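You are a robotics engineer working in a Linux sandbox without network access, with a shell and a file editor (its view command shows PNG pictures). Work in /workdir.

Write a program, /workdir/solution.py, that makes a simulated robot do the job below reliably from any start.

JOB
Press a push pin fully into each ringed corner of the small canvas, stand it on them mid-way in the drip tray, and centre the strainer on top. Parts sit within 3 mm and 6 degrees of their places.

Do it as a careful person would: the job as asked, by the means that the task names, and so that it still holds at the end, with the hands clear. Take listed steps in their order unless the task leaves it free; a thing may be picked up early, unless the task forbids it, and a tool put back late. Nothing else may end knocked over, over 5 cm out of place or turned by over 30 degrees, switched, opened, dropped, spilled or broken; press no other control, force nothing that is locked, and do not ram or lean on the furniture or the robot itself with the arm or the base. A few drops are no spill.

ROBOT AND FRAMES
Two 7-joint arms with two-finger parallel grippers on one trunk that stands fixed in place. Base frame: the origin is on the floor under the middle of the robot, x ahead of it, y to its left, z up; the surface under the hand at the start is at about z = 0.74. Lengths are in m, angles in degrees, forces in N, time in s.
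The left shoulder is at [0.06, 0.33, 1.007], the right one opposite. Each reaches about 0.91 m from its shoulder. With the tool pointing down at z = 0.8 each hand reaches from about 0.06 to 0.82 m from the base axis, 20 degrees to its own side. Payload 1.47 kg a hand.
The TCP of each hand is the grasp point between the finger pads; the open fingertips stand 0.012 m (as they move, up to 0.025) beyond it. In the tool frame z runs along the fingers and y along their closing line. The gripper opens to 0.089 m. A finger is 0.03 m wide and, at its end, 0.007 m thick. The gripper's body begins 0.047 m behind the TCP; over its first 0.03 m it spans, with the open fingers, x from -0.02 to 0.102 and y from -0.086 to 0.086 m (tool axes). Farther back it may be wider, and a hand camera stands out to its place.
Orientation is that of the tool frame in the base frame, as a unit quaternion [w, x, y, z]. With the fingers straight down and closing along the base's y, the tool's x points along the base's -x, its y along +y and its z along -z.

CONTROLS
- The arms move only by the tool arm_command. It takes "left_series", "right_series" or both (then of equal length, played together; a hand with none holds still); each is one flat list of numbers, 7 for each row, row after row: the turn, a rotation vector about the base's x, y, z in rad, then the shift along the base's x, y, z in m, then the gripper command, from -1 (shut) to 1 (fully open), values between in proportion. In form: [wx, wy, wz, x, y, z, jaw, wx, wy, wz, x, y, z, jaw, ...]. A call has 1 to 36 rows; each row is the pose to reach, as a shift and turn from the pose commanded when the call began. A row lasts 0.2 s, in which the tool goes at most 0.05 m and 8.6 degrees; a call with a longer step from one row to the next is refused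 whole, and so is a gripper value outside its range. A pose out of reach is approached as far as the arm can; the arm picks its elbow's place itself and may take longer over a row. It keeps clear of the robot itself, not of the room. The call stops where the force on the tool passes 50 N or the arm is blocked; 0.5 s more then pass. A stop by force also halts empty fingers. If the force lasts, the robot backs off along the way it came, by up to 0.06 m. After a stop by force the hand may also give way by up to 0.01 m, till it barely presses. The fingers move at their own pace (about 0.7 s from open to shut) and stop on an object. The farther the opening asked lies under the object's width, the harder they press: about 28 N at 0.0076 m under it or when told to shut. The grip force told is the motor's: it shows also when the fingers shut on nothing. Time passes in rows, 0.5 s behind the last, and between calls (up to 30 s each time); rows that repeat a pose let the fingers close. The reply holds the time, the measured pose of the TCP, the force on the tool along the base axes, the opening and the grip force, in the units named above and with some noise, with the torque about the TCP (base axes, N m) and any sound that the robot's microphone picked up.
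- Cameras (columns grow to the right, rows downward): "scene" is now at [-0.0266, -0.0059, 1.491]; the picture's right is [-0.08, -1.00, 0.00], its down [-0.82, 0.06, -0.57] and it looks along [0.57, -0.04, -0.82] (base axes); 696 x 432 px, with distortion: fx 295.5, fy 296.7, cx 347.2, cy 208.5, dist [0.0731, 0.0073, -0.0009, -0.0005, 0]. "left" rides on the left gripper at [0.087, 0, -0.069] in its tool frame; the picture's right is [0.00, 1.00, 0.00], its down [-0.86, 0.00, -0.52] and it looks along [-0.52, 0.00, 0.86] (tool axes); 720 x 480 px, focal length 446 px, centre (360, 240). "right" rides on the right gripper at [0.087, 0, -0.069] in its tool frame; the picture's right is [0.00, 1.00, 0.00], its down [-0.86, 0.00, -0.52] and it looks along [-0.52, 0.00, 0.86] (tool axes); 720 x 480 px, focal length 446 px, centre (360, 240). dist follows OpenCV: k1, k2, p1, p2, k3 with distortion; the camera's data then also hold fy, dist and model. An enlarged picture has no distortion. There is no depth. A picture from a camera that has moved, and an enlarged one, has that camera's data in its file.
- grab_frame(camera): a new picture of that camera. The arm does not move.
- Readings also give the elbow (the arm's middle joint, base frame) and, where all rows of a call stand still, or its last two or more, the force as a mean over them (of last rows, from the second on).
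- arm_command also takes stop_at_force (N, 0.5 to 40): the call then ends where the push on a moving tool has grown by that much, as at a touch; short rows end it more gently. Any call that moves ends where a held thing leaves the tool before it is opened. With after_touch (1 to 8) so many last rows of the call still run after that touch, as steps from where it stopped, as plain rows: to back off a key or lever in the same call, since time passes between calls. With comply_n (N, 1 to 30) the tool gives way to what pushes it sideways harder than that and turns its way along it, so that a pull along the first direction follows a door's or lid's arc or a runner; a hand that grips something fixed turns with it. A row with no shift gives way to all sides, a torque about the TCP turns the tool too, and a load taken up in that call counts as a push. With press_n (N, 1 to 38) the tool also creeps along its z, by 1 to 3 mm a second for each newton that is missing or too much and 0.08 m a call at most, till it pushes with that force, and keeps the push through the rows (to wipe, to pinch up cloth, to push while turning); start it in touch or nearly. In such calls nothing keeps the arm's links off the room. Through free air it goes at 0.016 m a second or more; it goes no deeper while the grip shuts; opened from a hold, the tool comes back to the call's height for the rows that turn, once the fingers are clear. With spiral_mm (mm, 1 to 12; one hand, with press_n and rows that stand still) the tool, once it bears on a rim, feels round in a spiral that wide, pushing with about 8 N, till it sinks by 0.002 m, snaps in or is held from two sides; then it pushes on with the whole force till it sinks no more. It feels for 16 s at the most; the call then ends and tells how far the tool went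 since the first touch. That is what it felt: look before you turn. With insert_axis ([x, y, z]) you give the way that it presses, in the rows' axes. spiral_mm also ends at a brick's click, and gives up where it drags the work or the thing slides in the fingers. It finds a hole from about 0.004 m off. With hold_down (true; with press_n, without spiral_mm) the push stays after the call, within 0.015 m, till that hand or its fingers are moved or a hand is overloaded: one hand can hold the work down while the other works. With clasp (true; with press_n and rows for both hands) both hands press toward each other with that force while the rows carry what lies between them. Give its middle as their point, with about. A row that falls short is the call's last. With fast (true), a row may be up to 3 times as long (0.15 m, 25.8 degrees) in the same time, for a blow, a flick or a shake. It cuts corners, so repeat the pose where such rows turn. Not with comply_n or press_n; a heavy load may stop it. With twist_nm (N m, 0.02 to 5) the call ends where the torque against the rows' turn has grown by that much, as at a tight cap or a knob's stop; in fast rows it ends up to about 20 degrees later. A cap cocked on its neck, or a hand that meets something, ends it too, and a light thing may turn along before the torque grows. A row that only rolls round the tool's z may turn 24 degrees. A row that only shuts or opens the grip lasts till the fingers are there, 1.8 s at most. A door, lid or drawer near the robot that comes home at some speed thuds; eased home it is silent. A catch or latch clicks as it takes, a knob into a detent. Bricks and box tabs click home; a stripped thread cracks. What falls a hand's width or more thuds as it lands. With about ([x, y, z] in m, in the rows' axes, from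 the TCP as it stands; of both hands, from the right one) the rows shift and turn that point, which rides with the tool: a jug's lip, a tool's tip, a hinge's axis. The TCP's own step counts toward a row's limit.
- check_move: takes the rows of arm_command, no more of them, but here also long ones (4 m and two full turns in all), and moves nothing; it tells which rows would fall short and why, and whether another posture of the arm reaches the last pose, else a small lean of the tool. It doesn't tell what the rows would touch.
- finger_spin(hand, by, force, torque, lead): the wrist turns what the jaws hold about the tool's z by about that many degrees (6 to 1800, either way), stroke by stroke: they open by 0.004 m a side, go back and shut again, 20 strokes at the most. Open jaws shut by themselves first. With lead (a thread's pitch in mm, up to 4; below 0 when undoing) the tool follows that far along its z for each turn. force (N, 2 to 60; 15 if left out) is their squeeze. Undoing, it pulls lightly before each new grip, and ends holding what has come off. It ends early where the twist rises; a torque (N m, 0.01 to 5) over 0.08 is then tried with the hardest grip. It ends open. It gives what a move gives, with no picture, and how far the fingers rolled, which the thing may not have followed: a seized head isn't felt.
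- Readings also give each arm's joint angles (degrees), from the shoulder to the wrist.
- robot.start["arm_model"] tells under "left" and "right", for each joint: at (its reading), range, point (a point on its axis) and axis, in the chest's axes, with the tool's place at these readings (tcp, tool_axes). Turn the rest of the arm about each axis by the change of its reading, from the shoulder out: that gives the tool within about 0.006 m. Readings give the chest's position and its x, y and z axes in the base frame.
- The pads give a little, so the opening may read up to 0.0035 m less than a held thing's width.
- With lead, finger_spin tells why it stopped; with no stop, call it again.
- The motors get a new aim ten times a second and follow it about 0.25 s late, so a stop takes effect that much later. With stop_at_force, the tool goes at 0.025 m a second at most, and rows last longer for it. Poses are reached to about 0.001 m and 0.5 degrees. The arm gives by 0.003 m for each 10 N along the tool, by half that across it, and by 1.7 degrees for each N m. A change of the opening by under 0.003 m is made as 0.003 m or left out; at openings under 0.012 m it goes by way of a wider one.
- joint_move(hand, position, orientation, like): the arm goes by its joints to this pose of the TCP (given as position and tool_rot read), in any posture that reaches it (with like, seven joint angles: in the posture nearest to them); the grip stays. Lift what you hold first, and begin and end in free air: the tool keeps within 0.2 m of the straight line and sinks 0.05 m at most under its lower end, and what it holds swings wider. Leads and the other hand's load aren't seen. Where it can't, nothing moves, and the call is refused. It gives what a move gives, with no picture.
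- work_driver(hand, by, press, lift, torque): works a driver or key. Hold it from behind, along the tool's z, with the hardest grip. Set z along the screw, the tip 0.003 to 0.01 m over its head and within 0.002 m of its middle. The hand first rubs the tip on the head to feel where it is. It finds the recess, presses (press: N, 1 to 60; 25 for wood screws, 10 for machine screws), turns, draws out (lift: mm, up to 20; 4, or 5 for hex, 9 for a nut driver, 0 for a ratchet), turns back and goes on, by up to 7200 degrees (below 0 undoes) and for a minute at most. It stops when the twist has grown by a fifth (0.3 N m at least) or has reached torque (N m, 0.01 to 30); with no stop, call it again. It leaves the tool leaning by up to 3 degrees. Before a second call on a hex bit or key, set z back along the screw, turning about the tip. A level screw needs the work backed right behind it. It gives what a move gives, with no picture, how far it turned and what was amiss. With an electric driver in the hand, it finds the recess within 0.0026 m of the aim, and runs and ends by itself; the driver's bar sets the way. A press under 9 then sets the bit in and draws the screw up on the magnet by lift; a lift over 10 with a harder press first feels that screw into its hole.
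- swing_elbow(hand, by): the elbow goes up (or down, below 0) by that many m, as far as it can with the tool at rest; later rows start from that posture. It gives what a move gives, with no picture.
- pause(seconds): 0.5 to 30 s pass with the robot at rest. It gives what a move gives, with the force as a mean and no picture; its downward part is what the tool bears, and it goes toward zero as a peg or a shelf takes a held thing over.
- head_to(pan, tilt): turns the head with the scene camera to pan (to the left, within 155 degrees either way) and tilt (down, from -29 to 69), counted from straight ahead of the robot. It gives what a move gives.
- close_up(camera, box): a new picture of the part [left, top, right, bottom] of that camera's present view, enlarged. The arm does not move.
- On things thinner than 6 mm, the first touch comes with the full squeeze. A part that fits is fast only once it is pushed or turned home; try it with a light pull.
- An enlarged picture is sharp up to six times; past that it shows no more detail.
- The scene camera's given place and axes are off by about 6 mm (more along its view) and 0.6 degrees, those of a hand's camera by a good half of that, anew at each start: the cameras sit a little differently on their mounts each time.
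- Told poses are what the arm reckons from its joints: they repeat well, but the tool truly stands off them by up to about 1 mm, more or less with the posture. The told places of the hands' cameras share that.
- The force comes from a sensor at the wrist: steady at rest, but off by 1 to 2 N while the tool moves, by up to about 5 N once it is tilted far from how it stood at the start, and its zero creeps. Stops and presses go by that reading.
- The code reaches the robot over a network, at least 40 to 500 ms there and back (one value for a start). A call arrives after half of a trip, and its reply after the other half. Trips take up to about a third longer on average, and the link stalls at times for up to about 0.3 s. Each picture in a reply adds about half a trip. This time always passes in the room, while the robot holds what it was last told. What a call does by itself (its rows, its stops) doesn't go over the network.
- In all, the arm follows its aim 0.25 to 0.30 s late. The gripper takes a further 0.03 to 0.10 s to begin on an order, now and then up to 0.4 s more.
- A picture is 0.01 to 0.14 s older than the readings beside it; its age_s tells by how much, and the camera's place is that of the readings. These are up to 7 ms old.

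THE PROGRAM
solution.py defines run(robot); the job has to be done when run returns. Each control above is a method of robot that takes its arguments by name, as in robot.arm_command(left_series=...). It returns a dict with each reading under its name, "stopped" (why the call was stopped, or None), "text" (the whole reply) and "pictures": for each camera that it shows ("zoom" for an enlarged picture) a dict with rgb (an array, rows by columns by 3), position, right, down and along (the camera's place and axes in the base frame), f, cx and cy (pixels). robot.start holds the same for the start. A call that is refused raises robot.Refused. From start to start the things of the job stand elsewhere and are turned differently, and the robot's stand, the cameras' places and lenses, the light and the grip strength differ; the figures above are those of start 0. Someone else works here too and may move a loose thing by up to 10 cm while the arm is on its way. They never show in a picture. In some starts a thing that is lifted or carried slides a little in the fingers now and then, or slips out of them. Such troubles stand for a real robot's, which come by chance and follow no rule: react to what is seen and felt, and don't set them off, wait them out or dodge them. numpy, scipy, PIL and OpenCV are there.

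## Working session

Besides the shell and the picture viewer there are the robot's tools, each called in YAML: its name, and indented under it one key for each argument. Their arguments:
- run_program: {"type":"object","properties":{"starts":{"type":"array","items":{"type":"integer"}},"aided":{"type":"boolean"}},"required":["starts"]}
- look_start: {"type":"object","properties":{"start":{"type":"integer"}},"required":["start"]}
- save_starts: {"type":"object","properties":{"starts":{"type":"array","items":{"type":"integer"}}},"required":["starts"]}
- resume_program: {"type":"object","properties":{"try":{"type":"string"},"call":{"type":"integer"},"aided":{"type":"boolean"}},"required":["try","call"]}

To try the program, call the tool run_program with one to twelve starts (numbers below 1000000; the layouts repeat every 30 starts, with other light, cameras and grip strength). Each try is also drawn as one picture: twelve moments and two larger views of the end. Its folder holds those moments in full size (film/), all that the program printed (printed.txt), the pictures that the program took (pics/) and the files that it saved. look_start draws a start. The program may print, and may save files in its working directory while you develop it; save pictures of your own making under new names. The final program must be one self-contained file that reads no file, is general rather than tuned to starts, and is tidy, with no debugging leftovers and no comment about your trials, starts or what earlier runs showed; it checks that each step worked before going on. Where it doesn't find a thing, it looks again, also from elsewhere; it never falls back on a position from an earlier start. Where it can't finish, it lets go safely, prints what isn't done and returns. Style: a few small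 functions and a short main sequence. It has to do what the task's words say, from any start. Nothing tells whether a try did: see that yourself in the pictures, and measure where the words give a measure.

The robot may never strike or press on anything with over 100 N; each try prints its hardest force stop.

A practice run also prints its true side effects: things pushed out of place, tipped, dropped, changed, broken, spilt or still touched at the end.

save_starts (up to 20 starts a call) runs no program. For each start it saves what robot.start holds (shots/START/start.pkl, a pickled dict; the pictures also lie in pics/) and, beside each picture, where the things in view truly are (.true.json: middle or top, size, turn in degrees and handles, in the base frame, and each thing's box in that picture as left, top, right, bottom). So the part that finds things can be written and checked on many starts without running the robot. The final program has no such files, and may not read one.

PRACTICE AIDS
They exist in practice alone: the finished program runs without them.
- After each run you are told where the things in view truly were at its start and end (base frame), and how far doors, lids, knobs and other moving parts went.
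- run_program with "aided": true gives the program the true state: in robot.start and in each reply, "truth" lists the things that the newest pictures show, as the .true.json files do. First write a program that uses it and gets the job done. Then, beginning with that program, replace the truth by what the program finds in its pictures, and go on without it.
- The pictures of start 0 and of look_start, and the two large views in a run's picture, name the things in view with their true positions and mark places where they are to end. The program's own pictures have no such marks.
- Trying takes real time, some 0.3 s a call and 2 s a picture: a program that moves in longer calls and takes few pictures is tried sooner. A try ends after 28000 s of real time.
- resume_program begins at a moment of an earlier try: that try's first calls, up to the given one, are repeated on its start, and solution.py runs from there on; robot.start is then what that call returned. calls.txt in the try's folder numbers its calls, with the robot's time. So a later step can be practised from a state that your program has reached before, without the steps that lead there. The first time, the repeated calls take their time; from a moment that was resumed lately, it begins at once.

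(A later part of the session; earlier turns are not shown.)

```bash
cd /workdir && cat src/30_vision.py src/37_held.py src/40_room.py
```

```text
# ---------------------------------------------------------------- flat things

@dataclass
class Spot:
    """Where a thing stands: the middle of its top, its turn about the vertical and the way its top faces."""
    place: np.ndarray
    yaw: float = 0.0
    normal: np.ndarray = field(default_factory=UP.copy)

    @cached_property
    def axes(self):
        return swing(UP, self.normal) @ turn(UP, self.yaw)

    def turned(self, degrees):
        return replace(self, yaw=self.yaw + degrees)

    def world(self, points):
        return self.place + np.asarray(points) @ self.axes.T

    def local(self, points):
        return (points - self.place) @ self.axes


def ratio(rgb, a, b):
    return np.log((rgb[..., a] + 12) / (rgb[..., b] + 12))


def warmth(rgb):
    """High on wood and cork; low on fabric, metal and the tray."""
    return ratio(rgb, 0, 2)


def coldness(rgb):
    return -warmth(rgb)


def redness(rgb):
    return ratio(rgb, 0, 1)


def lightness(rgb):
    return np.log(rgb[..., 0] + 12)


def whiteness(rgb):
    return np.log(rgb[..., 2] + 12)


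def greenness(rgb):
    """Above zero on the pins, but not on lime or teal paint."""
    return np.minimum(ratio(rgb, 1, 0) - 0.3, ratio(rgb, 1, 2) - 0.17)


def canvas_pattern(u, v):
    far, near = np.maximum(abs(u), abs(v)), np.minimum(abs(u), abs(v))
    white = (far < OPENING_HALF) | ((far > 0.063) & (far < CANVAS_HALF) & (near < 0.05))
    return np.where(far < CANVAS_HALF + 0.008, white, np.nan)


def box_pattern(half_u, half_v, border, depth=1.0):
    def pattern(u, v):
        outside = np.maximum(abs(u) - half_u, abs(v) - half_v)
        return np.where((outside < border) & (outside > -depth), outside < 0, np.nan)
    return pattern


def disc_pattern(u, v):
    return np.where(np.hypot(u, v) < STRAINER_RADIUS + 0.014, np.hypot(u, v) < STRAINER_RADIUS, np.nan)


def bowl_pattern(u, v):
    radius = np.hypot(u, v)
    return np.where((radius < STRAINER_RADIUS) & (radius > 0.007), (radius > STRAINER_BOWL) | (radius < 0.017), np.nan)


def leaflet_pattern(u, v):
    return np.where((abs(u) < LEAFLET_HALF + 0.01) & (abs(v) < 0.022), (v > 0) & (abs(u) < LEAFLET_HALF), np.nan)


def top_view(views, middle, half, cell=0.002):
    """The level of `middle` as seen from above, out of the steepest views; NaN where unseen."""
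    steps = np.arange(-half, half + cell / 2, cell)
    points = middle + np.stack(np.meshgrid(steps, steps, [0.0]), -1)[:, :, 0]
    picture = np.full(points.shape, np.nan, np.float32)
    best = np.zeros(points.shape[:2])
    for view in views:
        colours = view.sample(view.past_fingers(), points)
        steep = unit(view.place - points)[..., 2] * np.isfinite(colours[..., 0])
        picture[steep > best] = colours[steep > best]
        best = np.maximum(best, steep)
    return picture, points


def search(views, feature, pattern, size, middle, half, yaws):
    """The spot within `half` of `middle` where the pattern fits best, and how well (up to 1)."""
    cell, cells = 0.002, int(size / 0.002)
    picture, points = top_view(views, middle, half + cells * cell, cell)
    seen = np.isfinite(picture[..., 0]).astype(np.float32)
    values = np.nan_to_num(feature(picture) - np.nanmedian(feature(picture)))
    steps = np.arange(-cells, cells + 1) * cell
    grid = np.stack(np.meshgrid(steps, steps, [0.0]), -1)[:, :, 0]
    best = None, 0.0
    for yaw in yaws:
        wanted = pattern(*np.moveaxis(grid @ turn(UP, yaw), -1, 0)[:2])
        used, wanted = np.isfinite(wanted), np.nan_to_num(wanted)
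        count, total, squares, inside, product = (
            cv2.matchTemplate(image, kernel.astype(np.float32), cv2.TM_CCORR) for image, kernel in
            ((seen, used), (values, used), (values ** 2, used), (seen, wanted), (values, wanted)))
        count = np.maximum(count, 1)
        spread = (squares - total ** 2 / count + count * 0.02 ** 2) * (inside - inside ** 2 / count)
        score = (product - total * inside / count) / np.sqrt(np.maximum(spread, 1e-3))
        score *= np.minimum(1, count / (0.8 * used.sum())) ** 2
        row, column = np.unravel_index(score.argmax(), score.shape)
        if score[row, column] > best[1]:
            best = Spot(points[row + cells, column + cells], yaw), float(score[row, column])
    return best


def box_edges(half_u, half_v, corner=0.006, facing=1):
    """Points along a rectangle's sides, short of the corners, and their normals."""
    points, normals = [], []
    for k, (out, along) in enumerate([(half_u, half_v), (half_v, half_u)] * 2):
        for s in np.linspace(corner - along, along - corner, 24):
            points.append(out * level(90 * k) + s * level(90 * k + 90))
            normals.append(facing * level(90 * k))
    return np.array(points), np.array(normals)


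def circle_edges(radius, facing=1):
    normals = level(np.arange(0, 360, 6.0))
    return radius * normals, facing * normals


def edge_offsets(view, image, points, normals, span):
    """How far along each normal the image falls most steeply, and whether that is a clear edge."""
    steps = np.linspace(-span, span, 81)
    profiles = view.sample(image, points[:, None] + steps[:, None] * normals[:, None])
    slopes = np.nan_to_num(-ndimage.gaussian_filter1d(profiles, 0.0003 / (span / 40), order=1))
    peak = slopes.max(1, keepdims=True)
    weights = np.maximum(slopes - 0.7 * peak, 0) + 1e-12
    return weights @ steps / weights.sum(1), peak[:, 0] > max(0.25 * np.percentile(peak, 75), 0.75 * span)


def snap(view, feature, spot, edges, reach=0.005, tilting=False):
    """Moves an outline onto edges where the feature falls along the normals: on its level, or tilting it too.

    Returns the spot and the share of the outline that lies on such an edge.
    """
    local, local_normals = edges
    blur = max(0.6, 0.0003 * view.focal / np.linalg.norm(spot.place - view.place))
    image = cv2.GaussianBlur(feature(view.past_fingers()), None, blur)
    # The freedoms are three shifts, three turns and the size.
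    freedom = np.array([0.05, 0.05, 0.05, 0.3, 0.3, 0.2, 0] if tilting else [0.05, 0.05, 0, 0, 0, 0.2, 0.05])
    for span in (2 * reach, reach, 0.002) if tilting else (reach, 0.002):
        points, normals = spot.world(local), local_normals @ spot.axes.T
        offsets, found = edge_offsets(view, image, points, normals, span)
        if found.sum() < 8:
            return spot, 0.0
        arms, rays = points - spot.place, points - view.place
        across = normals - np.outer((normals * rays).sum(1) / (rays @ spot.normal), spot.normal)
        design = np.column_stack([across, np.cross(arms, across), (arms * normals).sum(1)])[found] * freedom
        fit = least_squares(lambda x: np.r_[(design @ x - offsets[found]) * 1e3, x], np.zeros(7),
                            loss="soft_l1", f_scale=0.2)
        shift, spin, growth = np.split(fit.x * freedom, [3, 6])
        spot = Spot(spot.place + shift, spot.yaw + np.degrees(spin[2]), unit(spot.normal + np.cross(spin, spot.normal)))
        local = local * (1 + np.clip(growth, -0.04, 0.04))
    return spot, np.sum(np.abs(fit.fun[:-7]) < 0.6) / len(local)


@dataclass
class Shape:
    """How a flat thing is recognised."""
    name: str
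    height: float
    feature: object
    pattern: object
    size: float
    yaws: object
    edges: tuple
    least_score: float = 0.6
    least_share: float = 0.45
    tilting: bool = False

    def snap(self, view, spot):
        return snap(view, self.feature, spot, self.edges, tilting=self.tilting)

    def find(self, views, near=WORK_MIDDLE, half=WORK_HALF):
        for some in [views] + [[view] for view in views if self.tilting and len(views) > 1]:
            spot, score = search(some, self.feature, self.pattern, self.size,
                                 at_height(near, TABLE + self.height), half, self.yaws)
            if score > self.least_score:
                spot, share = max((self.snap(view, spot) for view in views), key=lambda fit: fit[1])
                if share >= self.least_share and -0.009 < spot.place[2] - TABLE - self.height < 0.03:
                    return spot
        return None


CANVAS = Shape("canvas", CANVAS_THICK, coldness, canvas_pattern, 0.12, range(0, 90, 3),
               box_edges(0.063, 0.063, 0.018, -1), 0.4)
CANVAS_FRONT = Shape("standing canvas", FRONT - TABLE, whiteness, box_pattern(CANVAS_HALF, CANVAS_HALF, 0.012, 0.04), 0.125,
                     range(0, 90, 3), box_edges(CANVAS_HALF, CANVAS_HALF))
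ANY_BACK, ANY_FRONT = (replace(shape, least_score=0.35, least_share=0.6, tilting=True) for shape in (CANVAS, CANVAS_FRONT))
TRAY = Shape("drip tray", TRAY_HEIGHT - 0.001, coldness, box_pattern(TRAY_HALF, TRAY_HALF, 0.016, 0.025), 0.17,
             range(0, 90, 3), box_edges(TRAY_HALF, TRAY_HALF, 0.018))
CORK = Shape("cork block", CORK_HEIGHT, redness, box_pattern(*CORK_HALF, 0.012), 0.096, range(0, 180, 3),
             box_edges(*CORK_HALF), 0.5, 0.0)
STRAINER = Shape("strainer", STRAINER_RIM, coldness, disc_pattern, 0.042, [0], circle_edges(STRAINER_RADIUS))
STRAINER_ON_TOP = Shape("strainer", FRONT - TABLE + STRAINER_RIM, lightness, bowl_pattern, 0.032, [0],
                        circle_edges(STRAINER_BOWL, -1), 0.45)
LEAFLET = Shape("leaflet", 0.0, coldness, leaflet_pattern, 0.222, range(-70, 26, 2),
                (np.outer(np.linspace(-0.19, 0.19, 60), level(0)), np.tile(level(-90), (60, 1))), 0.6, 0.3)


def ring_places(canvas):
    return canvas.world(RING_OFFSET * CORNERS)


def find_ring(view, near, reach=0.003):
    """The middle of the ring at about this place, or None."""
    outer, inner = circle_edges(0.006, -1), circle_edges(0.0045)
    spot, share = snap(view, lightness, Spot(near), outer, reach)
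    if share > 0.6:
        again, share = snap(view, lightness, spot, inner, 0.0012)
        if share > 0.6:
            return (spot.place + again.place) / 2
    return None


def camera_correction(sightings, canvas):
    """The camera's offset on its mount, from [(picture, ring number, pixel)], and the misfit in px."""
    def misfit(x):
        rings = ring_places(Spot(canvas.place + x[6:9], canvas.yaw + np.degrees(x[9])))
        views = {id(picture): View(dict(picture, rgb=np.zeros(0)), x[:6]) for picture, _, _ in sightings}
        errors = [views[id(picture)].pixel(rings[k]) - pixel for picture, k, pixel in sightings]
        return np.r_[np.ravel(errors), x[:3] / 0.01, x[3:6] / 0.012, x[8] / 0.001]
    fit = least_squares(misfit, np.zeros(10), x_scale=0.001)
    return fit.x[:6], np.sqrt(np.mean(fit.fun[:-7] ** 2))


def visible_edges(view, pin, side):
    """Points on the edges that a pin shows between two pads that close along `side`, and their tangents."""
    axes = frame(pin.axis, np.cross(side, pin.axis))
    circle = level(np.arange(5, 360, 10.0)) @ axes.T
    points = [pin.at(along) + radius * circle for *ends, radius in PIN_PARTS for along in ends]
    tangents = [np.cross(pin.axis, circle)] * len(points)
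    start, end, waist = PIN_PARTS[1]
    points += [pin.at(np.linspace(start, end, 12)[:, None]) + sign * waist * side for sign in (-1, 1)]
    points, tangents = np.vstack(points), np.vstack(tangents + [pin.axis] * 24)
    sights = (points[:, None] + np.linspace(0.0005, 0.025, 50)[:, None] * unit(view.place - pin.middle) - pin.root) @ axes
    hidden = np.any([(a < sights[..., 2]) & (sights[..., 2] < b) & (np.hypot(sights[..., 0], sights[..., 1]) < radius - 1e-4)
                     for a, b, radius in PIN_PARTS], (0, 2))
    shown = ~hidden & (np.abs((points - pin.root) @ side) < 0.0065)
    return points[shown], tangents[shown]


def edge_strengths(view, blur):
    """For twelve directions in the picture, how sharply the colour changes across them (0 to 1)."""
    colours = cv2.GaussianBlur(np.log(view.rgb + 12), None, blur)
    down, right = np.gradient(colours, axis=(0, 1))
    steps = [blur * np.linalg.norm(x * down - y * right, axis=2) for x, y, _ in level(np.arange(12) * 15.0)]
    return np.array([step / (step + 0.08) for step in steps]) - 0.5 * np.min(steps, 0) / (np.min(steps, 0) + 0.08)


def match_edges(views, pin, side, shifts, spin, turns, blur, asides):
    """Tries these shifts and these turns about `spin` on a pin; returns the pose that matches best, and how well.

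    Each picture may be off to the side by one of its `asides`, in px.
    """
    scores = -(shifts ** 2).sum(1) * 600 - (turns[:, None] / 150) ** 2
    for view, offsets in zip(views, asides):
        points, tangents = visible_edges(view, pin, side)
        strengths = edge_strengths(view, blur * view.focal / np.linalg.norm(pin.middle - view.place))
        ways = np.rint(heading((view.pixel(points + 1e-4 * tangents) - view.pixel(points)).T) / 15).astype(int) % 12
        turned = np.array([pin.middle + (points - pin.middle) @ turn(spin, by).T for by in turns])
        u, v = np.moveaxis(np.rint(view.pixel(turned[:, None] + shifts[:, None])).astype(int), -1, 0)
        rows, columns = strengths.shape[1:]
        scores += np.max([strengths[ways, v.clip(0, rows - 1), (u + aside).clip(0, columns - 1)].mean(2)
                          for aside in offsets], 0) / len(views)
    k, m = np.unravel_index(scores.argmax(), scores.shape)
    return Pin.around(pin.middle + shifts[m], turn(spin, turns[k]) @ pin.axis), scores.max()


def match_held(views, pin, side):
    """The pose of a pin between two pads that close along `side`, and its match; the holding hand's view comes first."""
    across, watched = np.cross(side, pin.axis), range(-16, 17, 4)
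    plane = np.array([pin.axis, across])
    wide, fine = (grid((-reach, reach), (-reach, reach), step=step) for reach, step in ((0.007, 0.0005), (0.0008, 0.0002)))
    pin, match = match_edges(views, pin, side, wide @ plane, side, np.linspace(-30, 30, 21), 0.0003, [range(-8, 9, 4), watched])
    for blur in (0.00025, 0.00015):
        sideways = grid((-0.0012, 0.0012), step=0.0001) * side
        pin, _ = match_edges(views[:1], pin, side, sideways, across, np.linspace(-6, 6, 25), blur, [[0]])
        pin, match = match_edges(views, pin, side, fine @ plane, side, np.linspace(-4, 4, 17), blur, [[0], watched])
    return pin, match


# ---------------------------------------------------------------- what is in the way

def pad_outline():
    """Points round a finger's pad, in the tool's x-z plane."""
    radius = 0.004
    corner = [FINGER_HALF - radius, 0, TIP - radius] + radius * level(np.arange(0, 91, 30.0))[:, [0, 2, 1]]
    half = np.vstack([corner, grid((FINGER_HALF, FINGER_HALF), (0, 0), (-0.015, 0.016), step=0.006),
                      grid((0.002, 0.007), (0, 0), (TIP, TIP), step=0.005)])
    return np.vstack([half, half * [-1, 1, 1]])


def tip_at(opening):
    """How far the fingertips stand beyond the TCP."""
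    return TIP - 3.8 * max(0, opening - 0.03) ** 2


def finger_points(opening):
    """Points on the fingers' ends, in the tool frame."""
    finger = np.vstack([pad_outline(), pad_outline() + [0, FINGER_THICK, 0],
                        grid((-0.008, 0.008), (0.0135, 0.0135), (-0.015, 0.019), step=0.008)])
    finger += [0, opening / 2, tip_at(opening) - TIP]
    return np.vstack([finger, finger * [1, -1, 1]])


def hand_points(opening):
    """Points on the whole hand with its camera, in the tool frame."""
    knuckle = 0.055 + 0.35 * opening
    link = np.linspace([0, opening / 2 + 0.02, -0.012], [0, knuckle, -0.04], 5)
    links = np.vstack([link * [1, y, 1] + [x, 0, 0] for x in (-0.015, 0.015) for y in (-1, 1)])
    return np.vstack([finger_points(opening), links,
                      grid((-0.02, 0.02), (-knuckle, knuckle), (-0.06, -0.045), step=0.02),
                      grid((-0.056, 0.04), (-0.05, 0.05), (-0.12, -0.08), step=0.04),
                      grid((0.072, 0.106), (-0.014, 0.014), (-0.1, -0.06), step=0.02)])


def beside_or_above(sideways, upward):
    """The distance from a thing that stands on the table, given those from its outline and its top."""
    return np.where((sideways > 0) & (upward > 0), np.hypot(sideways, upward), np.maximum(sideways, upward))


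def outside_box(local, half):
    """The horizontal distance from a rectangle's outline; below zero inside."""
    over = np.abs(local[..., :2]) - half
    return beside_or_above(over[..., 0], over[..., 1])


@dataclass
class Room:
    """Where the things were last seen."""
    canvas: Spot = None
    tray: Spot = None
    strainer: Spot = None
    cork: Spot = None
    leaflet: Spot = None
    front: Spot = None
    loose: list = field(default_factory=list)
    tried: list = field(default_factory=list)
    filled: set = field(default_factory=set)

    @contextmanager
    def without(self, name):
        """Leaves a thing out while a move is planned that takes it away."""
        spot = getattr(self, name)
        setattr(self, name, None)
        try:
            yield
        finally:
            setattr(self, name, spot)

    def tries(self, place):
        """How often something was to be taken at about this place."""
        return sum(np.linalg.norm(place - before) < 0.02 for before in self.tried)

    def refresh(self, view):
        """Corrects the places of the things that this view shows, if only in part."""
        for name, shape in (("tray", TRAY), ("canvas", CANVAS), ("cork", CORK)):
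            if getattr(self, name):
                spot, share = shape.snap(view, getattr(self, name))
                if share > 0.3:
                    setattr(self, name, spot)

    def seated(self):
        return [Pin(ring_places(self.canvas)[k], -UP) for k in self.filled if self.canvas]

    def floor(self, points):
        """The height of the surface that a pin would lie on."""
        height = np.full(np.shape(points)[:-1], TABLE)
        for spot, half, thick in ((self.tray, TRAY_HALF, TRAY_FLOOR), (self.canvas, CANVAS_HALF, FABRIC)):
            if spot:
                height = np.maximum(height, TABLE + thick * (outside_box(spot.local(points), half) < 0))
        return height

    def gap(self, points, pins=()):
        """How far these points are from everything that stands on the table."""
        gaps = [np.full(np.shape(points)[:-1], 1.0)]
        if self.tray:
            rim = np.abs(outside_box(self.tray.local(points), TRAY_HALF) + TRAY_WALL / 2) - TRAY_WALL / 2
            gaps.append(beside_or_above(rim, points[..., 2] - TABLE - TRAY_HEIGHT))
        if self.canvas:
            local = self.canvas.local(points)
            bars = np.maximum(outside_box(local, CANVAS_HALF), -outside_box(local, OPENING_HALF))
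            gaps.append(beside_or_above(bars, local[..., 2]))
        for spot, half in ((self.cork, CORK_HALF), (self.front, CANVAS_HALF)):
            if spot:
                local = spot.local(points)
                gaps.append(beside_or_above(outside_box(local, half), local[..., 2]))
        if self.strainer:
            local = self.strainer.local(points)
            gaps.append(beside_or_above(np.hypot(local[..., 0], local[..., 1]) - STRAINER_RADIUS,
                                        local[..., 2] - STRAINER_HEIGHT + STRAINER_RIM))
        if self.leaflet:
            u, v, w = np.moveaxis(self.leaflet.local(points), -1, 0)
            before = (w * LEAFLET_DEPTH - v * LEAFLET_HEIGHT) / np.hypot(LEAFLET_DEPTH, LEAFLET_HEIGHT)
            gaps.append(np.maximum.reduce([before, np.abs(u) - LEAFLET_HALF, w - LEAFLET_HEIGHT]) - 0.004)
        for pin in [*pins, *self.seated()]:
            along = (points - pin.middle) @ pin.axis
            across = np.linalg.norm(points - pin.middle - along[..., None] * pin.axis, axis=-1)
            gaps.append(beside_or_above(across - PIN_RADIUS, np.abs(along) - PIN_LENGTH / 2))
        return np.min(gaps, 0)
```

```bash
cd /workdir && cat src/45_worker.py src/50_grasp.py
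```

```text
# ---------------------------------------------------------------- moving and looking among the things

PARKING = {hand: (np.array([0.36, 0.33 * SIDE[hand], 1.1]), pointing(0)) for hand in HANDS}
LEEWAY = np.array([0.015, 0.015, 0.015, 0.015, 0.006])


@dataclass
class Load:
    """What a hand carries: how to put it down if a step fails, and points on it in the tool frame."""
    put_down: object = None
    points: np.ndarray = field(default_factory=lambda: np.zeros((0, 3)))


class Worker(Body):
    """The robot together with what it knows of the room."""

    def __init__(self, robot):
        super().__init__(robot)
        self.room = Room()
        self.load = {hand: Load() for hand in HANDS}
        self.parked = {hand: self.arms[hand].solve(*PARKING[hand]) for hand in HANDS}

    def spheres(self, hand, joints):
        """Middles and radii of balls that cover the arm from the elbow on."""
        points, _, axes = self.arms[hand].chain(joints)
        load = self.load[hand].points
        body = np.vstack([np.outer([-0.25, -0.18, -0.1, -0.05, 0.005], UP), CAMERA_IN_TOOL, load])
        return (np.vstack([np.linspace(points[3], points[5], 6), points[-1] + body @ axes.T]),
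                np.r_[[0.06] * 6, 0.055, 0.05, 0.06, 0.06, 0.025, 0.035, [0.005] * len(load)])

    def arm_clearance(self, hand, joints):
        """How far forearm and wrist stay from the things and from the wall."""
        middles, radii = (part[:8] for part in self.spheres(hand, joints))
        return np.array([(np.minimum(self.room.gap(middles), middles[:, 2] - TABLE - CORK_HEIGHT) - radii).min(),
                         WALL_Y - ARM_BULK - middles[:7, 1].max()])

    def clearances(self, hand, joints, other_joints=None):
        """How far the arm in this posture, with its load, stays from the things, the wall and the other arm."""
        p, axes = self.arms[hand].pose(joints)
        outer = p + np.vstack([hand_points(self.opening[hand]), self.load[hand].points]) @ axes.T
        middles, radii = self.spheres(hand, joints)
        others, other_radii = self.spheres(other(hand), self.joints(other(hand)) if other_joints is None else other_joints)
        between = np.linalg.norm(middles[:, None] - others, axis=-1) - radii[:, None] - other_radii
        return np.r_[min(self.room.gap(outer).min(), outer[:, 2].min() - TABLE - CORK_HEIGHT),
                     WALL_Y - 0.02 - outer[:, 1].max(), between.min(), self.arm_clearance(hand, joints)]

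    def reaches(self, hand, p, axes):
        """Whether the arm can take this pose with room for its wrist."""
        joints = self.arms[hand].solve(p, axes)
        return joints is not None and self.arm_clearance(hand, joints).min() > 0.008

    def is_free(self, hand, p, axes):
        """Whether the arm can take this pose in free air once the other one is parked."""
        joints = self.arms[hand].solve(p, axes)
        return joints is not None and self.clearances(hand, joints, self.parked[other(hand)]).min() > 0.012

    def can_work(self, hand, p, axes, back=APPROACH):
        """Whether the hand can come to this pose along its fingers, with room for its body."""
        body = p + hand_points(0.04)[len(finger_points(0.04)):] @ axes.T
        return (min(self.room.gap(body).min(), body[:, 2].min() - TABLE) > 0.004
                and self.reaches(hand, p, axes) and self.is_free(hand, p - back * axes[:, 2], axes))

    def routes(self, hand, begin, end):
        """Yields ways between two postures: straight, raised, with the shoulder turning first or last, or round."""
        lift, turning = np.array([0, -18, 0, 0, 0, 0, 0]), np.array([1, 0, 1, 0, 0, 0, 0], bool)
        yield [end]
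        for rise in (0.1, 0.2, 0.35, 0.5, 0.7):
            yield [(begin + end) / 2 + rise * lift, end]
        for middle in ([], [np.where(turning, end, begin)], [np.where(turning, begin, end)], [self.parked[hand]]):
            for rise, fall in ((0, 0), (0, 1), (1, 0), (1, 1), (0.5, 0.5)):
                yield [begin + rise * lift] * (rise > 0) + middle + [end + fall * lift] * (fall > 0) + [end]
        for detour in np.random.default_rng(0).normal(0, [12, 12, 0, 15, 30, 20, 40], (150, 7)):
            yield [np.clip((begin + end) / 2 + detour, *self.arms[hand].limits), end]

    def travel(self, hand, p, axes):
        """A long move that keeps clear of everything."""
        begin, end = self.joints(hand), self.arms[hand].solve(p, axes)
        if end is None:
            raise Trouble(f"the {hand} hand can't reach its place")
        least = np.minimum(np.minimum(self.clearances(hand, begin), self.clearances(hand, end)) - 0.003, LEEWAY)
        for route in self.routes(hand, begin, end):
            if all((self.clearances(hand, joints) > least).all() for a, b in zip([begin] + route, route)
                   for joints in np.linspace(a, b, 10)[1:]):
                for joints in route:
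                    self.by_joints(hand, joints)
                return self.is_at(hand, p, axes) or self.go(hand, p, axes)
        raise Trouble(f"the {hand} hand finds no free way")

    def park(self, hand):
        if not self.is_at(hand, *PARKING[hand]):
            self.travel(hand, *PARKING[hand])

    def park_both(self):
        for hand in sorted(HANDS, key=lambda hand: -self.pose(hand)[0][2]):
            self.park(hand)

    def take_over(self, hand):
        """Clears the table for this hand."""
        self.park(other(hand))

    def let_go(self, hand, opening):
        self.grip(hand, opening)
        self.load[hand] = Load()

    def view(self, hand, target, distance, stances, zoom=None):
        """A picture of the target from the first stance (heading off the arm's, lean) that can be taken."""
        for off, lean in stances:
            pose = camera_pose(target, distance, bearing(hand, target) + off, lean)
            if self.is_free(hand, *pose):
                self.travel(hand, *pose)
                if not zoom and 0 < self.opening[hand] < FULL_OPENING:
                    self.grip(hand, FULL_OPENING)
                return self.look(hand, target, zoom) if zoom else self.look(hand)
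        raise Trouble(f"the {hand} camera can't get a view")

    def view_from_above(self, hand, target, distance, zoom=None, first=0):
        stances = [(first + off, lean) for lean in (CAMERA_TILT, 45, 60) for off in (0, 30, -30, 60, -60, 90, -90)]
        return self.view(hand, target, distance, stances, zoom)

    def locate(self, shape, near, hand, distance=0.36):
        """Finds a thing that was last seen near here, looking from farther off if need be."""
        self.take_over(hand)
        for height, half, first in ((distance, 0.03, 0), (0.48, 0.16, 0), (0.48, 0.16, 45), (0.48, 0.2, -45)):
            spot = shape.find([self.view_from_above(hand, near, height, first=first)], near, half)
            if spot and height > distance:
                spot = shape.find([self.view_from_above(hand, spot.place, distance)], spot.place, 0.03) or spot
            if spot:
                return spot
        raise Trouble(f"the {shape.name} is not to be seen")


def by_nearness(p):
    return sorted(HANDS, key=lambda hand: np.linalg.norm(p - SHOULDER[hand]) + 0.03 * SIDE[hand])


def check_grip(worker, hand, width, name):
    if abs(worker.width(hand) - width) > 0.004:
        raise Trouble(f"the {hand} hand doesn't hold the {name}")


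def back_off(pose, by=APPROACH):
    return pose[0] - by * pose[1][:, 2], pose[1]


def meetings(giver, over, heights):
    """Yields places for the hands to meet at, with axes: z midway between their fingers, x toward the taker."""
    for height in heights:
        for share in (1, 0.75, 0.5, 0.25, 0):
            place = at_height(share * over + (1 - share) * np.array([0.45, 0.0, 0.0]), height)
            for forward in (0, 20, 35):
                for yaw in (0, -20, 20):
                    down = turn(UP, yaw) @ pointing(0, forward)[:, 2]
                    yield place, frame(down, level(yaw - 90 * SIDE[giver]))


def same_way_round(canvas, before):
    """The canvas with its corners numbered as they were before."""
    return replace(canvas, yaw=before.yaw + wrap(canvas.yaw - before.yaw, 90)) if before else canvas


def calibrate(worker, hand):
    """Works out how this hand's camera sits on its mount, from the canvas's rings."""
    worker.take_over(hand)
    for _ in range(3):
        canvas = worker.room.canvas = worker.locate(CANVAS, worker.room.canvas.place, hand)
        sightings = []
        for off, lean in ((0, 5), (90, 35), (-90, 35)):
            view = worker.view(hand, canvas.place, 0.28, [(off * k, lean + more) for k in (1, 0.7, 0.4)
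                                                          for more in (0, -15, 15)])
            seen = CANVAS.find([view], canvas.place, 0.02)
            rings = [find_ring(view, ring) for ring in ring_places(same_way_round(seen, canvas))] if seen else []
            sightings += [(view.picture, k, view.pixel(ring)) for k, ring in enumerate(rings) if ring is not None]
        if len(sightings) >= 9:
            correction, misfit = camera_correction(sightings, canvas)
            if misfit < 0.8:
                worker.correction[hand] = correction
                return
    raise Trouble(f"the {hand} camera can't be matched with its hand")


def survey(worker, thorough=False):
    """Looks over the whole table from above and notes where things are; returns the views."""
    room, views = worker.room, []
    for first, targets in SURVEYS:
        for hand in HANDS[::-1]:
            worker.take_over(hand)
            views += [worker.view_from_above(hand, np.array([x, y, TABLE]), 0.48, first=first) for x, y in targets[hand]]
        pinned = len(room.filled) == 4
        canvas, tray, cork, leaflet = (shape.find(views) for shape in (ANY_BACK if pinned else CANVAS, TRAY, CORK, LEAFLET))
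        front = ANY_FRONT.find(views) if pinned and not canvas else None
        strainer = front and STRAINER_ON_TOP.find(views, front.place, CANVAS_HALF) or STRAINER.find(views)
        if (canvas or front) and tray and strainer and not thorough:
            break
    room.tray, room.strainer = tray or room.tray, strainer or room.strainer
    room.cork, room.leaflet = cork or room.cork, leaflet or room.leaflet
    for name, spot in (("canvas", canvas or front), ("drip tray", room.tray), ("strainer", room.strainer)):
        if not spot:
            raise Trouble(f"the {name} is not to be seen")
    room.canvas, room.front = canvas and same_way_round(canvas, room.canvas), front
    note("survey", room.canvas, room.front, tray, strainer, cork, leaflet, len(views))
    return views


def loose_places(room, views):
    """Where green things lie that are neither seated in the canvas nor printed on the leaflet."""
    def is_printed(place):
        u, v, _ = room.leaflet.local(place)
        return v > 0.004 and abs(u) < LEAFLET_HALF + 0.1 * (v > 0.05)
    return [place for place in green_places(views, WORK_MIDDLE, WORK_HALF)
            if not (room.leaflet and is_printed(place))
            and all(np.linalg.norm((place - pin.root)[:2]) > 0.017 for pin in room.seated())]


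def put_back(worker, hand, pose, opening):
    """Sets a load down where it was taken from."""
    worker.travel(hand, pose[0] + 0.07 * UP, pose[1])
    lower_and_let_go(worker, hand, opening)


def lower_and_let_go(worker, hand, opening):
    worker.feel(hand, at_height(worker.pose(hand)[0], TABLE + TIP), 3.0)
    worker.let_go(hand, opening)
    worker.go(hand, *back_off(worker.pose(hand)), speed=0.08)


def free_hands(worker):
    """After a mishap: draws the empty hands back, and puts down what the others still hold."""
    for hand in HANDS:
        if not worker.load[hand].put_down or worker.width(hand) < 0.008:
            worker.let_go(hand, worker.opening[hand] or min(worker.width(hand) + 0.012, FULL_OPENING))
            if worker.pose(hand)[0][2] < FRONT + 0.05 or worker.clearances(hand, worker.joints(hand)).min() < 0:
                worker.play({hand: worker.line(hand, *back_off(worker.pose(hand)), speed=0.06)})
    for hand in HANDS:
        if worker.load[hand].put_down:
            try:
                worker.play({hand: worker.line(hand, worker.pose(hand)[0] + 0.03 * UP, speed=0.06)})
                worker.load[hand].put_down()
            except Trouble:
                lower_and_let_go(worker, hand, min(worker.width(hand) + 0.02, FULL_OPENING))


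# ---------------------------------------------------------------- how to take a pin

@dataclass
class Grasp:
    """A pose to take a pin in. By the "collar" it can be handed over, by the "head" it can be pressed
    in at once, and in any other way ("body") it can only be laid down somewhere better."""
    part: str
    place: np.ndarray
    axes: np.ndarray
    width: float
    merit: float

    @property
    def opening(self):
        return self.width + 2 * PLAY


def overhang(held):
    """How far from the needle's root toward the head the pads reach, for a pin given in the tool frame."""
    offsets = pad_outline() - held.root
    along = -offsets @ held.axis
    near = np.linalg.norm(offsets + along[:, None] * held.axis, axis=1) < FINGER_HALF + 0.003
    return along[near].max()


def square_holds(pin):
    """Yields (part, tool axes, the two points that the pads touch) for pads that close across the pin."""
    for roll in range(0, 360, 15 if abs(pin.axis[2]) > 0.95 else 10):
        y = turn(pin.axis, roll) @ square_to(pin.axis)[:, 1]
        for slant in range(-180, 180, 10):
            z = turn(y, slant) @ pin.axis
            if angle(z, -UP) < MAX_LEAN:
                part = "head" if abs(slant) <= 20 else "collar" if abs(slant) >= 80 else "body"
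                rim = pin.at(-0.0185 if part == "head" else -0.0015)
                yield part, frame(z, np.cross(y, z)), rim + np.outer([-1, 1], PIN_RADIUS * y)


def oblique_holds(pin):
    """The same for pads that close at any other angle to the pin."""
    outline = np.vstack(pin.rims() + [pin.at(NEEDLE)])
    for yaw in range(0, 360, 10):
        for lean, roll in ((0, 0), (0, -8), (0, 8), (-15, 0), (15, 0), (-30, 0), (30, 0)):
            axes = turn(level(yaw), roll) @ pointing(yaw, lean)
            if abs(axes[:, 1] @ pin.axis) > 0.2:
                yield "body", axes, outline[np.argsort(outline @ axes[:, 1])[[0, -1]]]


def pin_grasps(room, pin, neighbours, holds):
    """The ways in which the open fingers fit round this pin, the best first."""
    grasps = []
    spots = grid((-0.012, 0.012), (0, 0), (TIP - 0.01, TIP - 0.002), step=0.00101)[::2]
    for part, axes, contacts in holds(pin):
        half = np.diff(contacts @ axes, axis=0)[0] / 2
        hold = np.minimum(FINGER_HALF - abs(half[0]) - np.abs(spots[:, 0]), TIP - abs(half[2]) - spots[:, 2])
        places = contacts.mean(0) - spots @ axes.T
        fingers = places[:, None] + finger_points(2 * (half[1] + PLAY)) @ axes.T
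        fits = (hold > 0.0018) & (fingers[..., 2].min(1) > room.floor(pin.middle) + 0.0002)
        for k, free in zip(np.flatnonzero(fits), room.gap(fingers[fits], neighbours).min(1)):
            if free > 0.0008:
                held = pin.in_tool(places[k], axes)
                firm = hold[k] > 0.0035 and (part != "collar" or overhang(held) < 0.0085)
                kind = part if firm else "body"
                merit = (1e3 * (min(hold[k], 0.008 if kind == "head" else 0.006) + 1.5 * min(free, 0.004))
                         - 0.06 * angle(axes[:, 2], -UP) - 2 * (holds is oblique_holds) + 4 * (kind != "body"))
                grasps.append(Grasp(kind, places[k], axes, 2 * half[1], merit - 10 * abs(spots[k, 0])))
    return sorted(grasps, key=lambda grasp: -grasp.merit)
```

```bash
cd /workdir && cat src/70_canvas.py src/80_strainer.py src/90_main.py dev/note.py dev/f8.py
```

```text
# ---------------------------------------------------------------- turning the canvas over
# The canvas's own frame lies in the middle of its back, with z along the pins and x from the bar
# that the first hand lifts it by toward the edge that the second hand takes.

BAR, BAR_DEPTH, BAR_OPENING, EDGE_DEPTH, CREEP = CANVAS_HALF - OPENING_HALF, 0.011, 0.042, 0.019, 0.006
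CANVAS_POINTS = np.vstack([grid((-CANVAS_HALF, CANVAS_HALF), (-CANVAS_HALF, CANVAS_HALF), (-CANVAS_THICK, 0), step=0.038),
                           RING_OFFSET * CORNERS + PIN_LENGTH * UP])
HEEL = np.array([-RING_OFFSET - PIN_PARTS[2][2], 0, PIN_LENGTH])


def bar_hold(sign):
    return np.array([BAR / 2 - CANVAS_HALF, 0, TIP - BAR_DEPTH]), frame(-UP, [0, sign, 0])


def edge_hold(sign):
    return np.array([CANVAS_HALF + TIP - EDGE_DEPTH, 0, -CANVAS_THICK / 2]), frame([-1, 0, 0], [0, sign, 0])


def holding(canvas, hold):
    """The tool's pose for a hold on a canvas with this pose."""
    return canvas[0] + canvas[1] @ hold[0], canvas[1] @ hold[1]


def lifting_pose(canvas, spin, sign):
    return holding((canvas.place, canvas.turned(spin).axes), bar_hold(sign))


def canvas_load(hold, put_down):
    return Load(put_down, (CANVAS_POINTS - hold[0]) @ hold[1])


def tipped(front, pitch):
    """The pose of a canvas that stood with its front on this spot and is tipped up on the side of the spot's x."""
    flat = front.axes * [1, -1, -1]
    axes = turn(flat[:, 1], pitch) @ flat
    return front.world(-CANVAS_THICK * UP) + (flat - axes) @ HEEL, axes


def lowering(front, pitch, sign):
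    """The path on which the lower finger lets the raised edge of the canvas down."""
    axes = holding(tipped(front, pitch), edge_hold(sign))[1]
    below = np.sign(edge_hold(sign)[1][2, 1])
    path = []
    for done in np.linspace(0, 1, 20)[1:]:
        lowered = done * (pitch + 0.7)
        depth = EDGE_DEPTH - 0.005 * done
        opening = (CANVAS_THICK + 0.006 + depth * np.sin(np.radians(lowered))) / np.cos(np.radians(lowered))
        origin, tilted = tipped(front, pitch - lowered)
        pad = [0, below * opening / 2, tip_at(opening) - depth]
        path.append((origin + CANVAS_HALF * tilted[:, 0] - axes @ pad, axes, opening))
    return path


def can_lower(worker, hand, front, pitch, sign):
    path = lowering(front, pitch, sign)
    place, axes, opening = path[-1]
    points = place + hand_points(opening) @ axes.T
    return (worker.room.gap(points).min() > 0.004 and (points[:, 2] - worker.room.floor(points)).min() > 0.002
            and all(worker.reaches(hand, *back_off((place, axes), back)) for back in (0, 0.075))
            and worker.is_free(hand, path[0][0] + 0.05 * UP, axes))


def lowering_ways(worker, spot, creep, hands=HANDS[::-1], signs=(1, -1)):
    """Yields (hand, front, pitch, sign) for the ways to stand the canvas on this spot, the flattest first.

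    On its way down the canvas creeps away from the hand, so it starts that much nearer.
    """
    for pitch in range(37, 58, 2):
        for hand in hands:
            for front in map(spot.turned, range(0, 360, 90)):
                ways = [(hand, replace(front, place=front.world([creep, 0, 0])), pitch, sign) for sign in signs]
                yield from (way for way in ways if can_lower(worker, *way))


def ways_into_tray(worker, *choices):
    tray = worker.room.tray
    return lowering_ways(worker, Spot(at_height(tray.place, FRONT), tray.yaw), CREEP, *choices)


def canvas_meeting(worker, holds, giver):
    """The canvas's pose for passing from hand to hand, well inside the table and off the strainer; or None."""
    room = worker.room
    over = room.tray.place - 0.15 * level(heading(room.tray.place))
    off = at_height(over - room.strainer.place, 0)
    for place, meeting in meetings(giver, over + unit(off) * max(0, 0.19 - np.linalg.norm(off)), (0.88, 0.92, 0.97)):
        canvas = place, meeting @ frame([-1, 0, -1], [1, 0, -1])
        if room.gap(place + CANVAS_POINTS @ canvas[1].T).min() > 0.02 and all(
                worker.is_free(hand, *back_off(holding(canvas, hold), back))
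                for hand, hold in holds.items() for back in (0, APPROACH)):
            return canvas
    return None


def lifting_ways(worker, hand, canvas):
    """The (spin, sign) with which this hand can take a bar: untried ones first, then those that need least turning."""
    ways = []
    for spin in range(0, 360, 90):
        for sign in (1, -1):
            place, axes = lifting_pose(canvas, spin, sign)
            fingers = place + finger_points(BAR_OPENING) @ axes.T
            outer = fingers[outside_box(canvas.local(fingers), CANVAS_HALF) > 0]
            if worker.room.gap(outer).min() > 0.002 and worker.can_work(hand, place, axes, 2 * APPROACH):
                turning = abs(wrap(canvas.yaw + spin + 90 * SIDE[hand])) - 90 * sign * SIDE[hand]
                ways.append((worker.room.tries(place), turning, spin, sign))
    return [way[2:] for way in sorted(ways)]


def plan_turning(worker):
    """The giver, the bar it lifts by (as a turn of the canvas's frame), the signs of both holds and the meeting."""
    canvas = worker.room.canvas
    with worker.room.without("canvas"):
        for taker, *_, sign in ways_into_tray(worker):
            giver = other(taker)
            for spin, side in lifting_ways(worker, giver, canvas):
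                meeting = canvas_meeting(worker, {giver: bar_hold(side), taker: edge_hold(sign)}, giver)
                if meeting:
                    return giver, spin, side, sign, meeting
    raise Trouble("the hands find no way to turn the canvas over")


def lift_canvas(worker, hand, spin, sign):
    """Takes the canvas up by one of its bars."""
    room = worker.room
    pose = lifting_pose(room.canvas, spin, sign)
    room.tried.append(pose[0])
    worker.grip(hand, BAR_OPENING)
    worker.travel(hand, *back_off(pose, 2 * APPROACH))
    seen = ANY_BACK.find([worker.look(hand)], room.canvas.place, 0.015)
    if not seen:
        raise Trouble("the canvas is no longer where it was")
    note("canvas", room.canvas, seen, things(worker, "white canvas"))
    pose = lifting_pose(same_way_round(seen, room.canvas), spin, sign)
    worker.go(hand, *back_off(pose, 0.04))
    if worker.feel(hand, pose[0]):
        worker.shift(hand, 0.003 * UP)
    worker.grip(hand, 0.0)
    check_grip(worker, hand, BAR, "canvas")
    room.canvas, worker.load[hand] = None, canvas_load(bar_hold(sign), partial(put_back, worker, hand, pose, BAR_OPENING))
    worker.shift(hand, 0.01 * UP, speed=0.03)
    worker.shift(hand, 0.06 * UP)


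def hand_over_canvas(worker, giver, hold, sign, meeting):
    """Passes the canvas to the other hand, which takes the opposite edge between its pads."""
    taker = other(giver)
    worker.travel(giver, *holding(meeting, hold))
    worker.grip(taker, 0.05)
    pose = holding(meeting, edge_hold(sign))
    worker.travel(taker, *back_off(pose))
    check_grip(worker, giver, BAR, "canvas")
    peek(worker, taker)
    worker.go(taker, *back_off(pose, 0.03))
    if worker.feel(taker, pose[0], 3.0) > 0.003:
        raise Trouble("the other hand missed the canvas's edge")
    take_edge(worker, taker, sign)
    worker.let_go(giver, 0.045)
    worker.go(giver, *back_off(worker.pose(giver)))


def take_edge(worker, hand, sign):
    worker.grip(hand, 0.0)
    check_grip(worker, hand, CANVAS_THICK, "canvas")
    worker.load[hand] = canvas_load(edge_hold(sign), partial(stand_canvas, worker, hand, sign))


def turn_canvas_over(worker):
    """Leaves the canvas, front up, in one hand; returns that hand and the sign of its hold."""
    giver, spin, side, sign, meeting = plan_turning(worker)
    note("plan", giver, spin, meeting[0], meeting[1][:, 0].round(2))
    lift_canvas(worker, giver, spin, side)
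    hand_over_canvas(worker, giver, bar_hold(side), sign, meeting)
    return other(giver), sign


def scoop_canvas(worker):
    """The same for a canvas that stands on its pins: it is tipped up by an edge and taken."""
    room = worker.room
    front = room.front = worker.locate(ANY_FRONT, room.front.place, by_nearness(room.front.place)[0], 0.26)
    note("front", front, things(worker, "white canvas"))
    worker.park_both()
    with room.without("front"):
        usable = [(hand, sign) for hand in HANDS for sign in (1, -1) if any(ways_into_tray(worker, [hand], [sign]))]
        ways = [way for way in lowering_ways(worker, front, 0) if (way[0], way[-1]) in usable]
    if not ways:
        raise Trouble("the fingers can't get under the canvas")
    hand, front, pitch, sign = min(ways, key=lambda way: room.tries(way[1].world([CANVAS_HALF, 0, 0])))
    room.tried.append(front.world([CANVAS_HALF, 0, 0]))
    path = lowering(front, pitch, sign)[::-1]
    note("scoop", hand, front, pitch, sign)
    worker.grip(hand, path[0][2])
    worker.travel(hand, *back_off(path[0], 0.075))
    worker.go(hand, *back_off(path[0], 0.04))
    if worker.feel(hand, path[0][0], 3.0) > 0.003 or worker.play({hand: path}):
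        raise Trouble("the fingers missed the canvas's edge")
    worker.go(hand, *holding(tipped(front, pitch), edge_hold(sign)), speed=0.03)
    take_edge(worker, hand, sign)
    room.front = None
    worker.shift(hand, 0.05 * UP, speed=0.06)
    return hand, sign


def stand_canvas(worker, hand, sign):
    """Sets the far pins down in the tray and lets the near edge down after them."""
    room = worker.room
    worker.take_over(hand)
    way = next(ways_into_tray(worker, [hand], [sign]), None)
    if not way:
        raise Trouble("the hand finds no way to stand the canvas in the tray")
    note("lower", *way)
    place, axes = holding(tipped(*way[1:3]), edge_hold(sign))
    worker.travel(hand, place + 0.05 * UP, axes)
    check_grip(worker, hand, CANVAS_THICK, "canvas")
    peek(worker, hand)
    worker.go(hand, place + 0.025 * UP, axes, speed=0.06)
    worker.feel(hand, place - 0.004 * UP, 2.5, speed=0.012)
    note("touch", 1e3 * (worker.pose(hand)[0] - place), worker.force(hand), things(worker, "white canvas"))
    worker.play({hand: lowering(*way[1:])})
    worker.load[hand] = Load()
    worker.go(hand, *back_off(worker.pose(hand), 0.075), speed=0.05)
    room.front = Spot(at_height(room.tray.place, FRONT), room.tray.yaw)
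    worker.park(hand)


# ---------------------------------------------------------------- the strainer

def knob_pose(worker, hand, rim, lean):
    """A pose in which the hand, leaning so much, holds the knob of a strainer with its rim here; or None."""
    for off in (0, 25, -25, 50, -50, 80, -80):
        axes = pointing(bearing(hand, rim) + off, lean)
        pad = axes @ [-0.007 * lean / 30, 0, TIP - 0.0065]
        place = at_height(rim - pad, rim[2] + 0.001 - (pad_outline() @ axes[2]).min())
        if worker.can_work(hand, place, axes):
            return place, axes
    return None


def plan_carrying(worker, goal):
    """A hand and a lean with which the strainer can be both taken and put down, and the pose for the latter."""
    rim = worker.room.strainer.place
    for lean in (0, 10, 20, 30, 38):
        for hand in by_nearness(rim):
            with worker.room.without("strainer"):
                pose = knob_pose(worker, hand, goal, lean)
            if pose and knob_pose(worker, hand, rim, lean):
                return hand, lean, pose
    raise Trouble("the strainer is out of reach")


def lift_strainer(worker, hand, lean):
    """Takes the strainer up by its knob."""
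    room = worker.room
    worker.take_over(hand)
    worker.grip(hand, 0.034)
    worker.travel(hand, *back_off(knob_pose(worker, hand, room.strainer.place, lean), 0.07))
    seen, share = snap(worker.look(hand, room.strainer.place, 2), lightness, room.strainer, STRAINER_ON_TOP.edges)
    note("strainer", room.strainer, seen, share, things(worker, "strainer"))
    pose = share > 0.35 and knob_pose(worker, hand, seen.place, lean)
    if not pose:
        raise Trouble("the strainer is no longer where it was")
    worker.go(hand, *back_off(pose, 0.022))
    worker.settle(hand, *back_off(pose, 0.022))
    if worker.feel(hand, pose[0], 3.0) > 0.002:
        raise Trouble("the fingers met something on their way to the strainer")
    worker.settle(hand, *pose)
    worker.grip(hand, 0.0)
    check_grip(worker, hand, KNOB, "strainer")
    body = np.vstack([circle_edges(STRAINER_RADIUS)[0][::6] - depth * UP for depth in (0, STRAINER_RIM)])
    room.strainer = None
    worker.load[hand] = Load(partial(put_back, worker, hand, pose, 2 * KNOB), (seen.place + body - pose[0]) @ pose[1])
    worker.shift(hand, 0.008 * UP, speed=0.03)
    worker.go(hand, at_height(pose[0], pose[0][2] - seen.place[2] + FRONT + STRAINER_RIM + 0.035))


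def set_strainer_down(worker, hand, place, axes):
    worker.travel(hand, place + 0.035 * UP, axes)
    check_grip(worker, hand, KNOB, "strainer")
    peek(worker, hand)
    worker.go(hand, place + 0.012 * UP, axes, speed=0.05)
    worker.settle(hand, place + 0.012 * UP, axes)
    worker.feel(hand, place - 0.002 * UP, 2.5, speed=0.01)
    note("strainer touch", 1e3 * (worker.pose(hand)[0] - place), worker.force(hand))
    worker.let_go(hand, 2 * KNOB)
    worker.go(hand, *back_off((place, axes), 0.07), speed=0.08)


def put_strainer_on_top(worker):
    """Puts the strainer on the canvas, and again until it is seen to stand in the middle."""
    room, drift = worker.room, np.zeros(3)
    for placed in range(5):
        on_top = STRAINER_ON_TOP.find([centre_canvas(worker, 0.002)], room.front.place, CANVAS_HALF)
        goal = at_height((room.front.place + room.tray.place) / 2, FRONT + STRAINER_RIM)
        note("strainer on top", on_top, things(worker, "strainer"))
        if on_top and all(np.linalg.norm((on_top.place - spot.place)[:2]) < 0.0018 for spot in (room.front, room.tray)):
            return
        if placed and not on_top:
            raise Trouble("the strainer doesn't stand on the canvas")
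        if placed and np.linalg.norm(on_top.place - goal) < 0.004:
            drift = np.clip(drift + 0.6 * (on_top.place - goal), -0.002, 0.002)
        room.strainer = on_top or room.strainer
        worker.park_both()
        hand, lean, pose = plan_carrying(worker, goal - drift)
        lift_strainer(worker, hand, lean)
        set_strainer_down(worker, hand, *pose)
        room.strainer = Spot(goal)
    raise Trouble("the strainer doesn't come to the middle of the canvas")


# ---------------------------------------------------------------- the job

def get_ready(worker):
    """Finds the things and matches the cameras with the hands."""
    survey(worker)
    for hand in HANDS:
        calibrate(worker, hand)


def stack_up(worker):
    stand_canvas_in_tray(worker)
    checkpoint(worker, 'centred')
    put_strainer_on_top(worker)


def persist(worker, step, tries):
    """Does a step, beginning again with free hands after each mishap; tells whether it got done."""
    for _ in range(tries):
        try:
            step(worker)
            return True
        except (Trouble, worker.robot.Refused) as trouble:
            print(f"Mishap: {trouble}.")
        with suppress(Trouble, worker.robot.Refused):
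            free_hands(worker)
    return False


def run(robot):
    worker = Worker(robot)
    if not (persist(worker, get_ready, 3) and checkpoint(worker, 'ready') and persist(worker, press_in_pins, 14)):
        print(f"Not done: {4 - len(worker.room.filled)} of the pins, the canvas and the strainer.")
    elif not (checkpoint(worker, 'pins') and persist(worker, stack_up, 10)):
        print("Not done: the canvas with the strainer on top doesn't stand in the middle of the tray.")
    persist(worker, Worker.park_both, 2)
    note("END")


import pickle as _pk
np.set_printoptions(precision=4, suppress=True, linewidth=200, legacy='1.25')
import time as _time
_T0 = _time.time(); _T = [0]; MAXT = 10
_TR = []; _N = [0]; _LOG = open('log.txt', 'w'); _W = []
def things(b, name, near=None, r=.04):
    tr = b.told.get('truth')
    if tr is None: return []
    return [(t['centre'], t['tilt'], t['yaw']) for t in (tr['things'] if isinstance(tr, dict) else tr) if name in t['name'] and (near is None or np.linalg.norm(t['centre'] - near) < r)]
def note(*a, seen=None, pins=(), worker=None, quiet=False):
    out = []
    for x in a:
        if isinstance(x, Pin): out.append(f"Pin({(x.root*1e3).round(1)},{x.axis.round(2)})")
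        elif isinstance(x, Spot): out.append(f"Spot({(x.place[:2]*1e3).round(1)},{x.yaw:.1f}" + (f",z{x.place[2]*1e3:.1f},t{angle(x.normal, UP):.1f})" if x.normal[2] < 1 else ")"))
        else: out.append(str(x))
    if pins and worker and things(worker, 'pin', pins[0].middle):
        t = min(things(worker, 'pin', pins[0].middle), key=lambda t: np.linalg.norm(t[0] - pins[0].middle))
        out.append(f"err {(1e3*(pins[0].at(-.0055)-t[0])).round(1)} dtilt {angle(pins[0].axis,-UP)-t[1]:.1f}")
    if seen:
        _N[0] += 1; ims = []
        for s in seen:
            v = s.view; im = np.ascontiguousarray(np.clip(v.rgb*1.3, 0, 255).astype(np.uint8))
            for q in s.outline: cv2.circle(im, tuple(int(x) for x in q), 2, (255, 0, 0), -1)
            for p in pins:
                for r in p.rims(): cv2.polylines(im, [cv2.convexHull(v.pixel(r).astype(np.int32))], True, (255, 255, 0), 1)
            ims.append(im)
        cv2.imwrite(f'note{_N[0]:02d}.jpg', np.hstack(ims)[..., ::-1]); out.append(f'#{_N[0]}')
    print(f"[{_W[0].ncalls} {_W[0].told['time_s']:.0f}s r{_time.time()-_T0:.0f}]", *out, file=_LOG, flush=True)
_call = Body.call
def _counted(self, control, **k):
    if not _W: _W.append(self); self.ncalls = 0
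    try: r = _call(self, control, **k)
    except self.robot.Refused as e:
        note('REFUSED', control, str(e)[:150], k.get('hand'), self.joints(k.get('hand','left')).round(), np.round(k.get('like',0))); self.ncalls += 1; raise
    self.ncalls += 1
    for l in r['text'].split('\n'):
        if l.startswith('heard') and 'snap' not in l: note(l)
    if r.get('stopped') and 'as much as was asked' not in r['stopped']: note('STOP', r['stopped'][:150])
    return r
Body.call = _counted
_ti = Trouble.__init__
def _tinit(self, *a):
    _ti(self, *a)
    if _W: note('TROUBLE', *a)
    _T[0] += 1
    if _T[0] > MAXT: raise SystemExit('too many troubles')
Trouble.__init__ = _tinit

def checkpoint(w, name):
    note('checkpoint', name)
    r = {k: ((v.place, v.yaw, v.normal) if isinstance(v, Spot) else v) for k, v in vars(w.room).items()}
    _pk.dump((r, w.correction, w.opening, None), open(name + '.pkl', 'wb')); return True
def restore(robot, path):
    w = Worker(robot)
    r, w.correction, w.opening, _ = _pk.load(open(path, 'rb'))
    w.room = Room(**{k: (Spot(*v) if isinstance(v, tuple) else v) for k, v in r.items()})
    s = _pk.load(open('/workdir/shots/0/start.pkl', 'rb'))
    print([k for k in robot.start['pictures']])
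    _W.append(w); w.ncalls = 0
    return w
def peek(w, *hands):
    for h in hands: w.look(h)
    note('peek', hands, {h: (round(1e3*w.width(h),1), w.force(h).tolist()) for h in HANDS}, things(w, 'white canvas'))
MAXT = 22
_travel = Worker.travel
_F = []
def _dropping(self, hand, p, axes):
    load = self.load[hand]
    if _F and len(load.points) == len(CANVAS_POINTS) and self.width(hand) < 0.021:
        f = _F.pop(0)
        begin, end = self.joints(hand), self.arms[hand].solve(p, axes)
        route = [begin]; self.by_joints = lambda h, j: route.append(j); self.is_at = lambda *a: True
        try: _travel(self, hand, p, axes)
        finally: del self.by_joints, self.is_at
        k, r = divmod(f * (len(route) - 1), 1); k = int(k)
        for j in route[1:k + 1]: self.by_joints(hand, j)
        if r > 0: self.by_joints(hand, route[k] + r * (route[k + 1] - route[k]))
        self.grip(hand, 0.05); self.load[hand] = Load()
        self.call('pause', seconds=1.0)
        note('DROP', f, self.pose(hand)[0])
        raise Trouble('dev drop')
    return _travel(self, hand, p, axes)
Worker.travel = _dropping
_run = run
def run(robot):
    rng = np.random.default_rng(int(abs(robot.start['left_position'][0] * 1e6)) + int(_time.time()))
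    _F.extend([float(rng.choice([0, .1, .2])), float(rng.choice([.3, .4, .5, .6])), float(rng.choice([.7, .8, .9]))])
    _run(robot)
```

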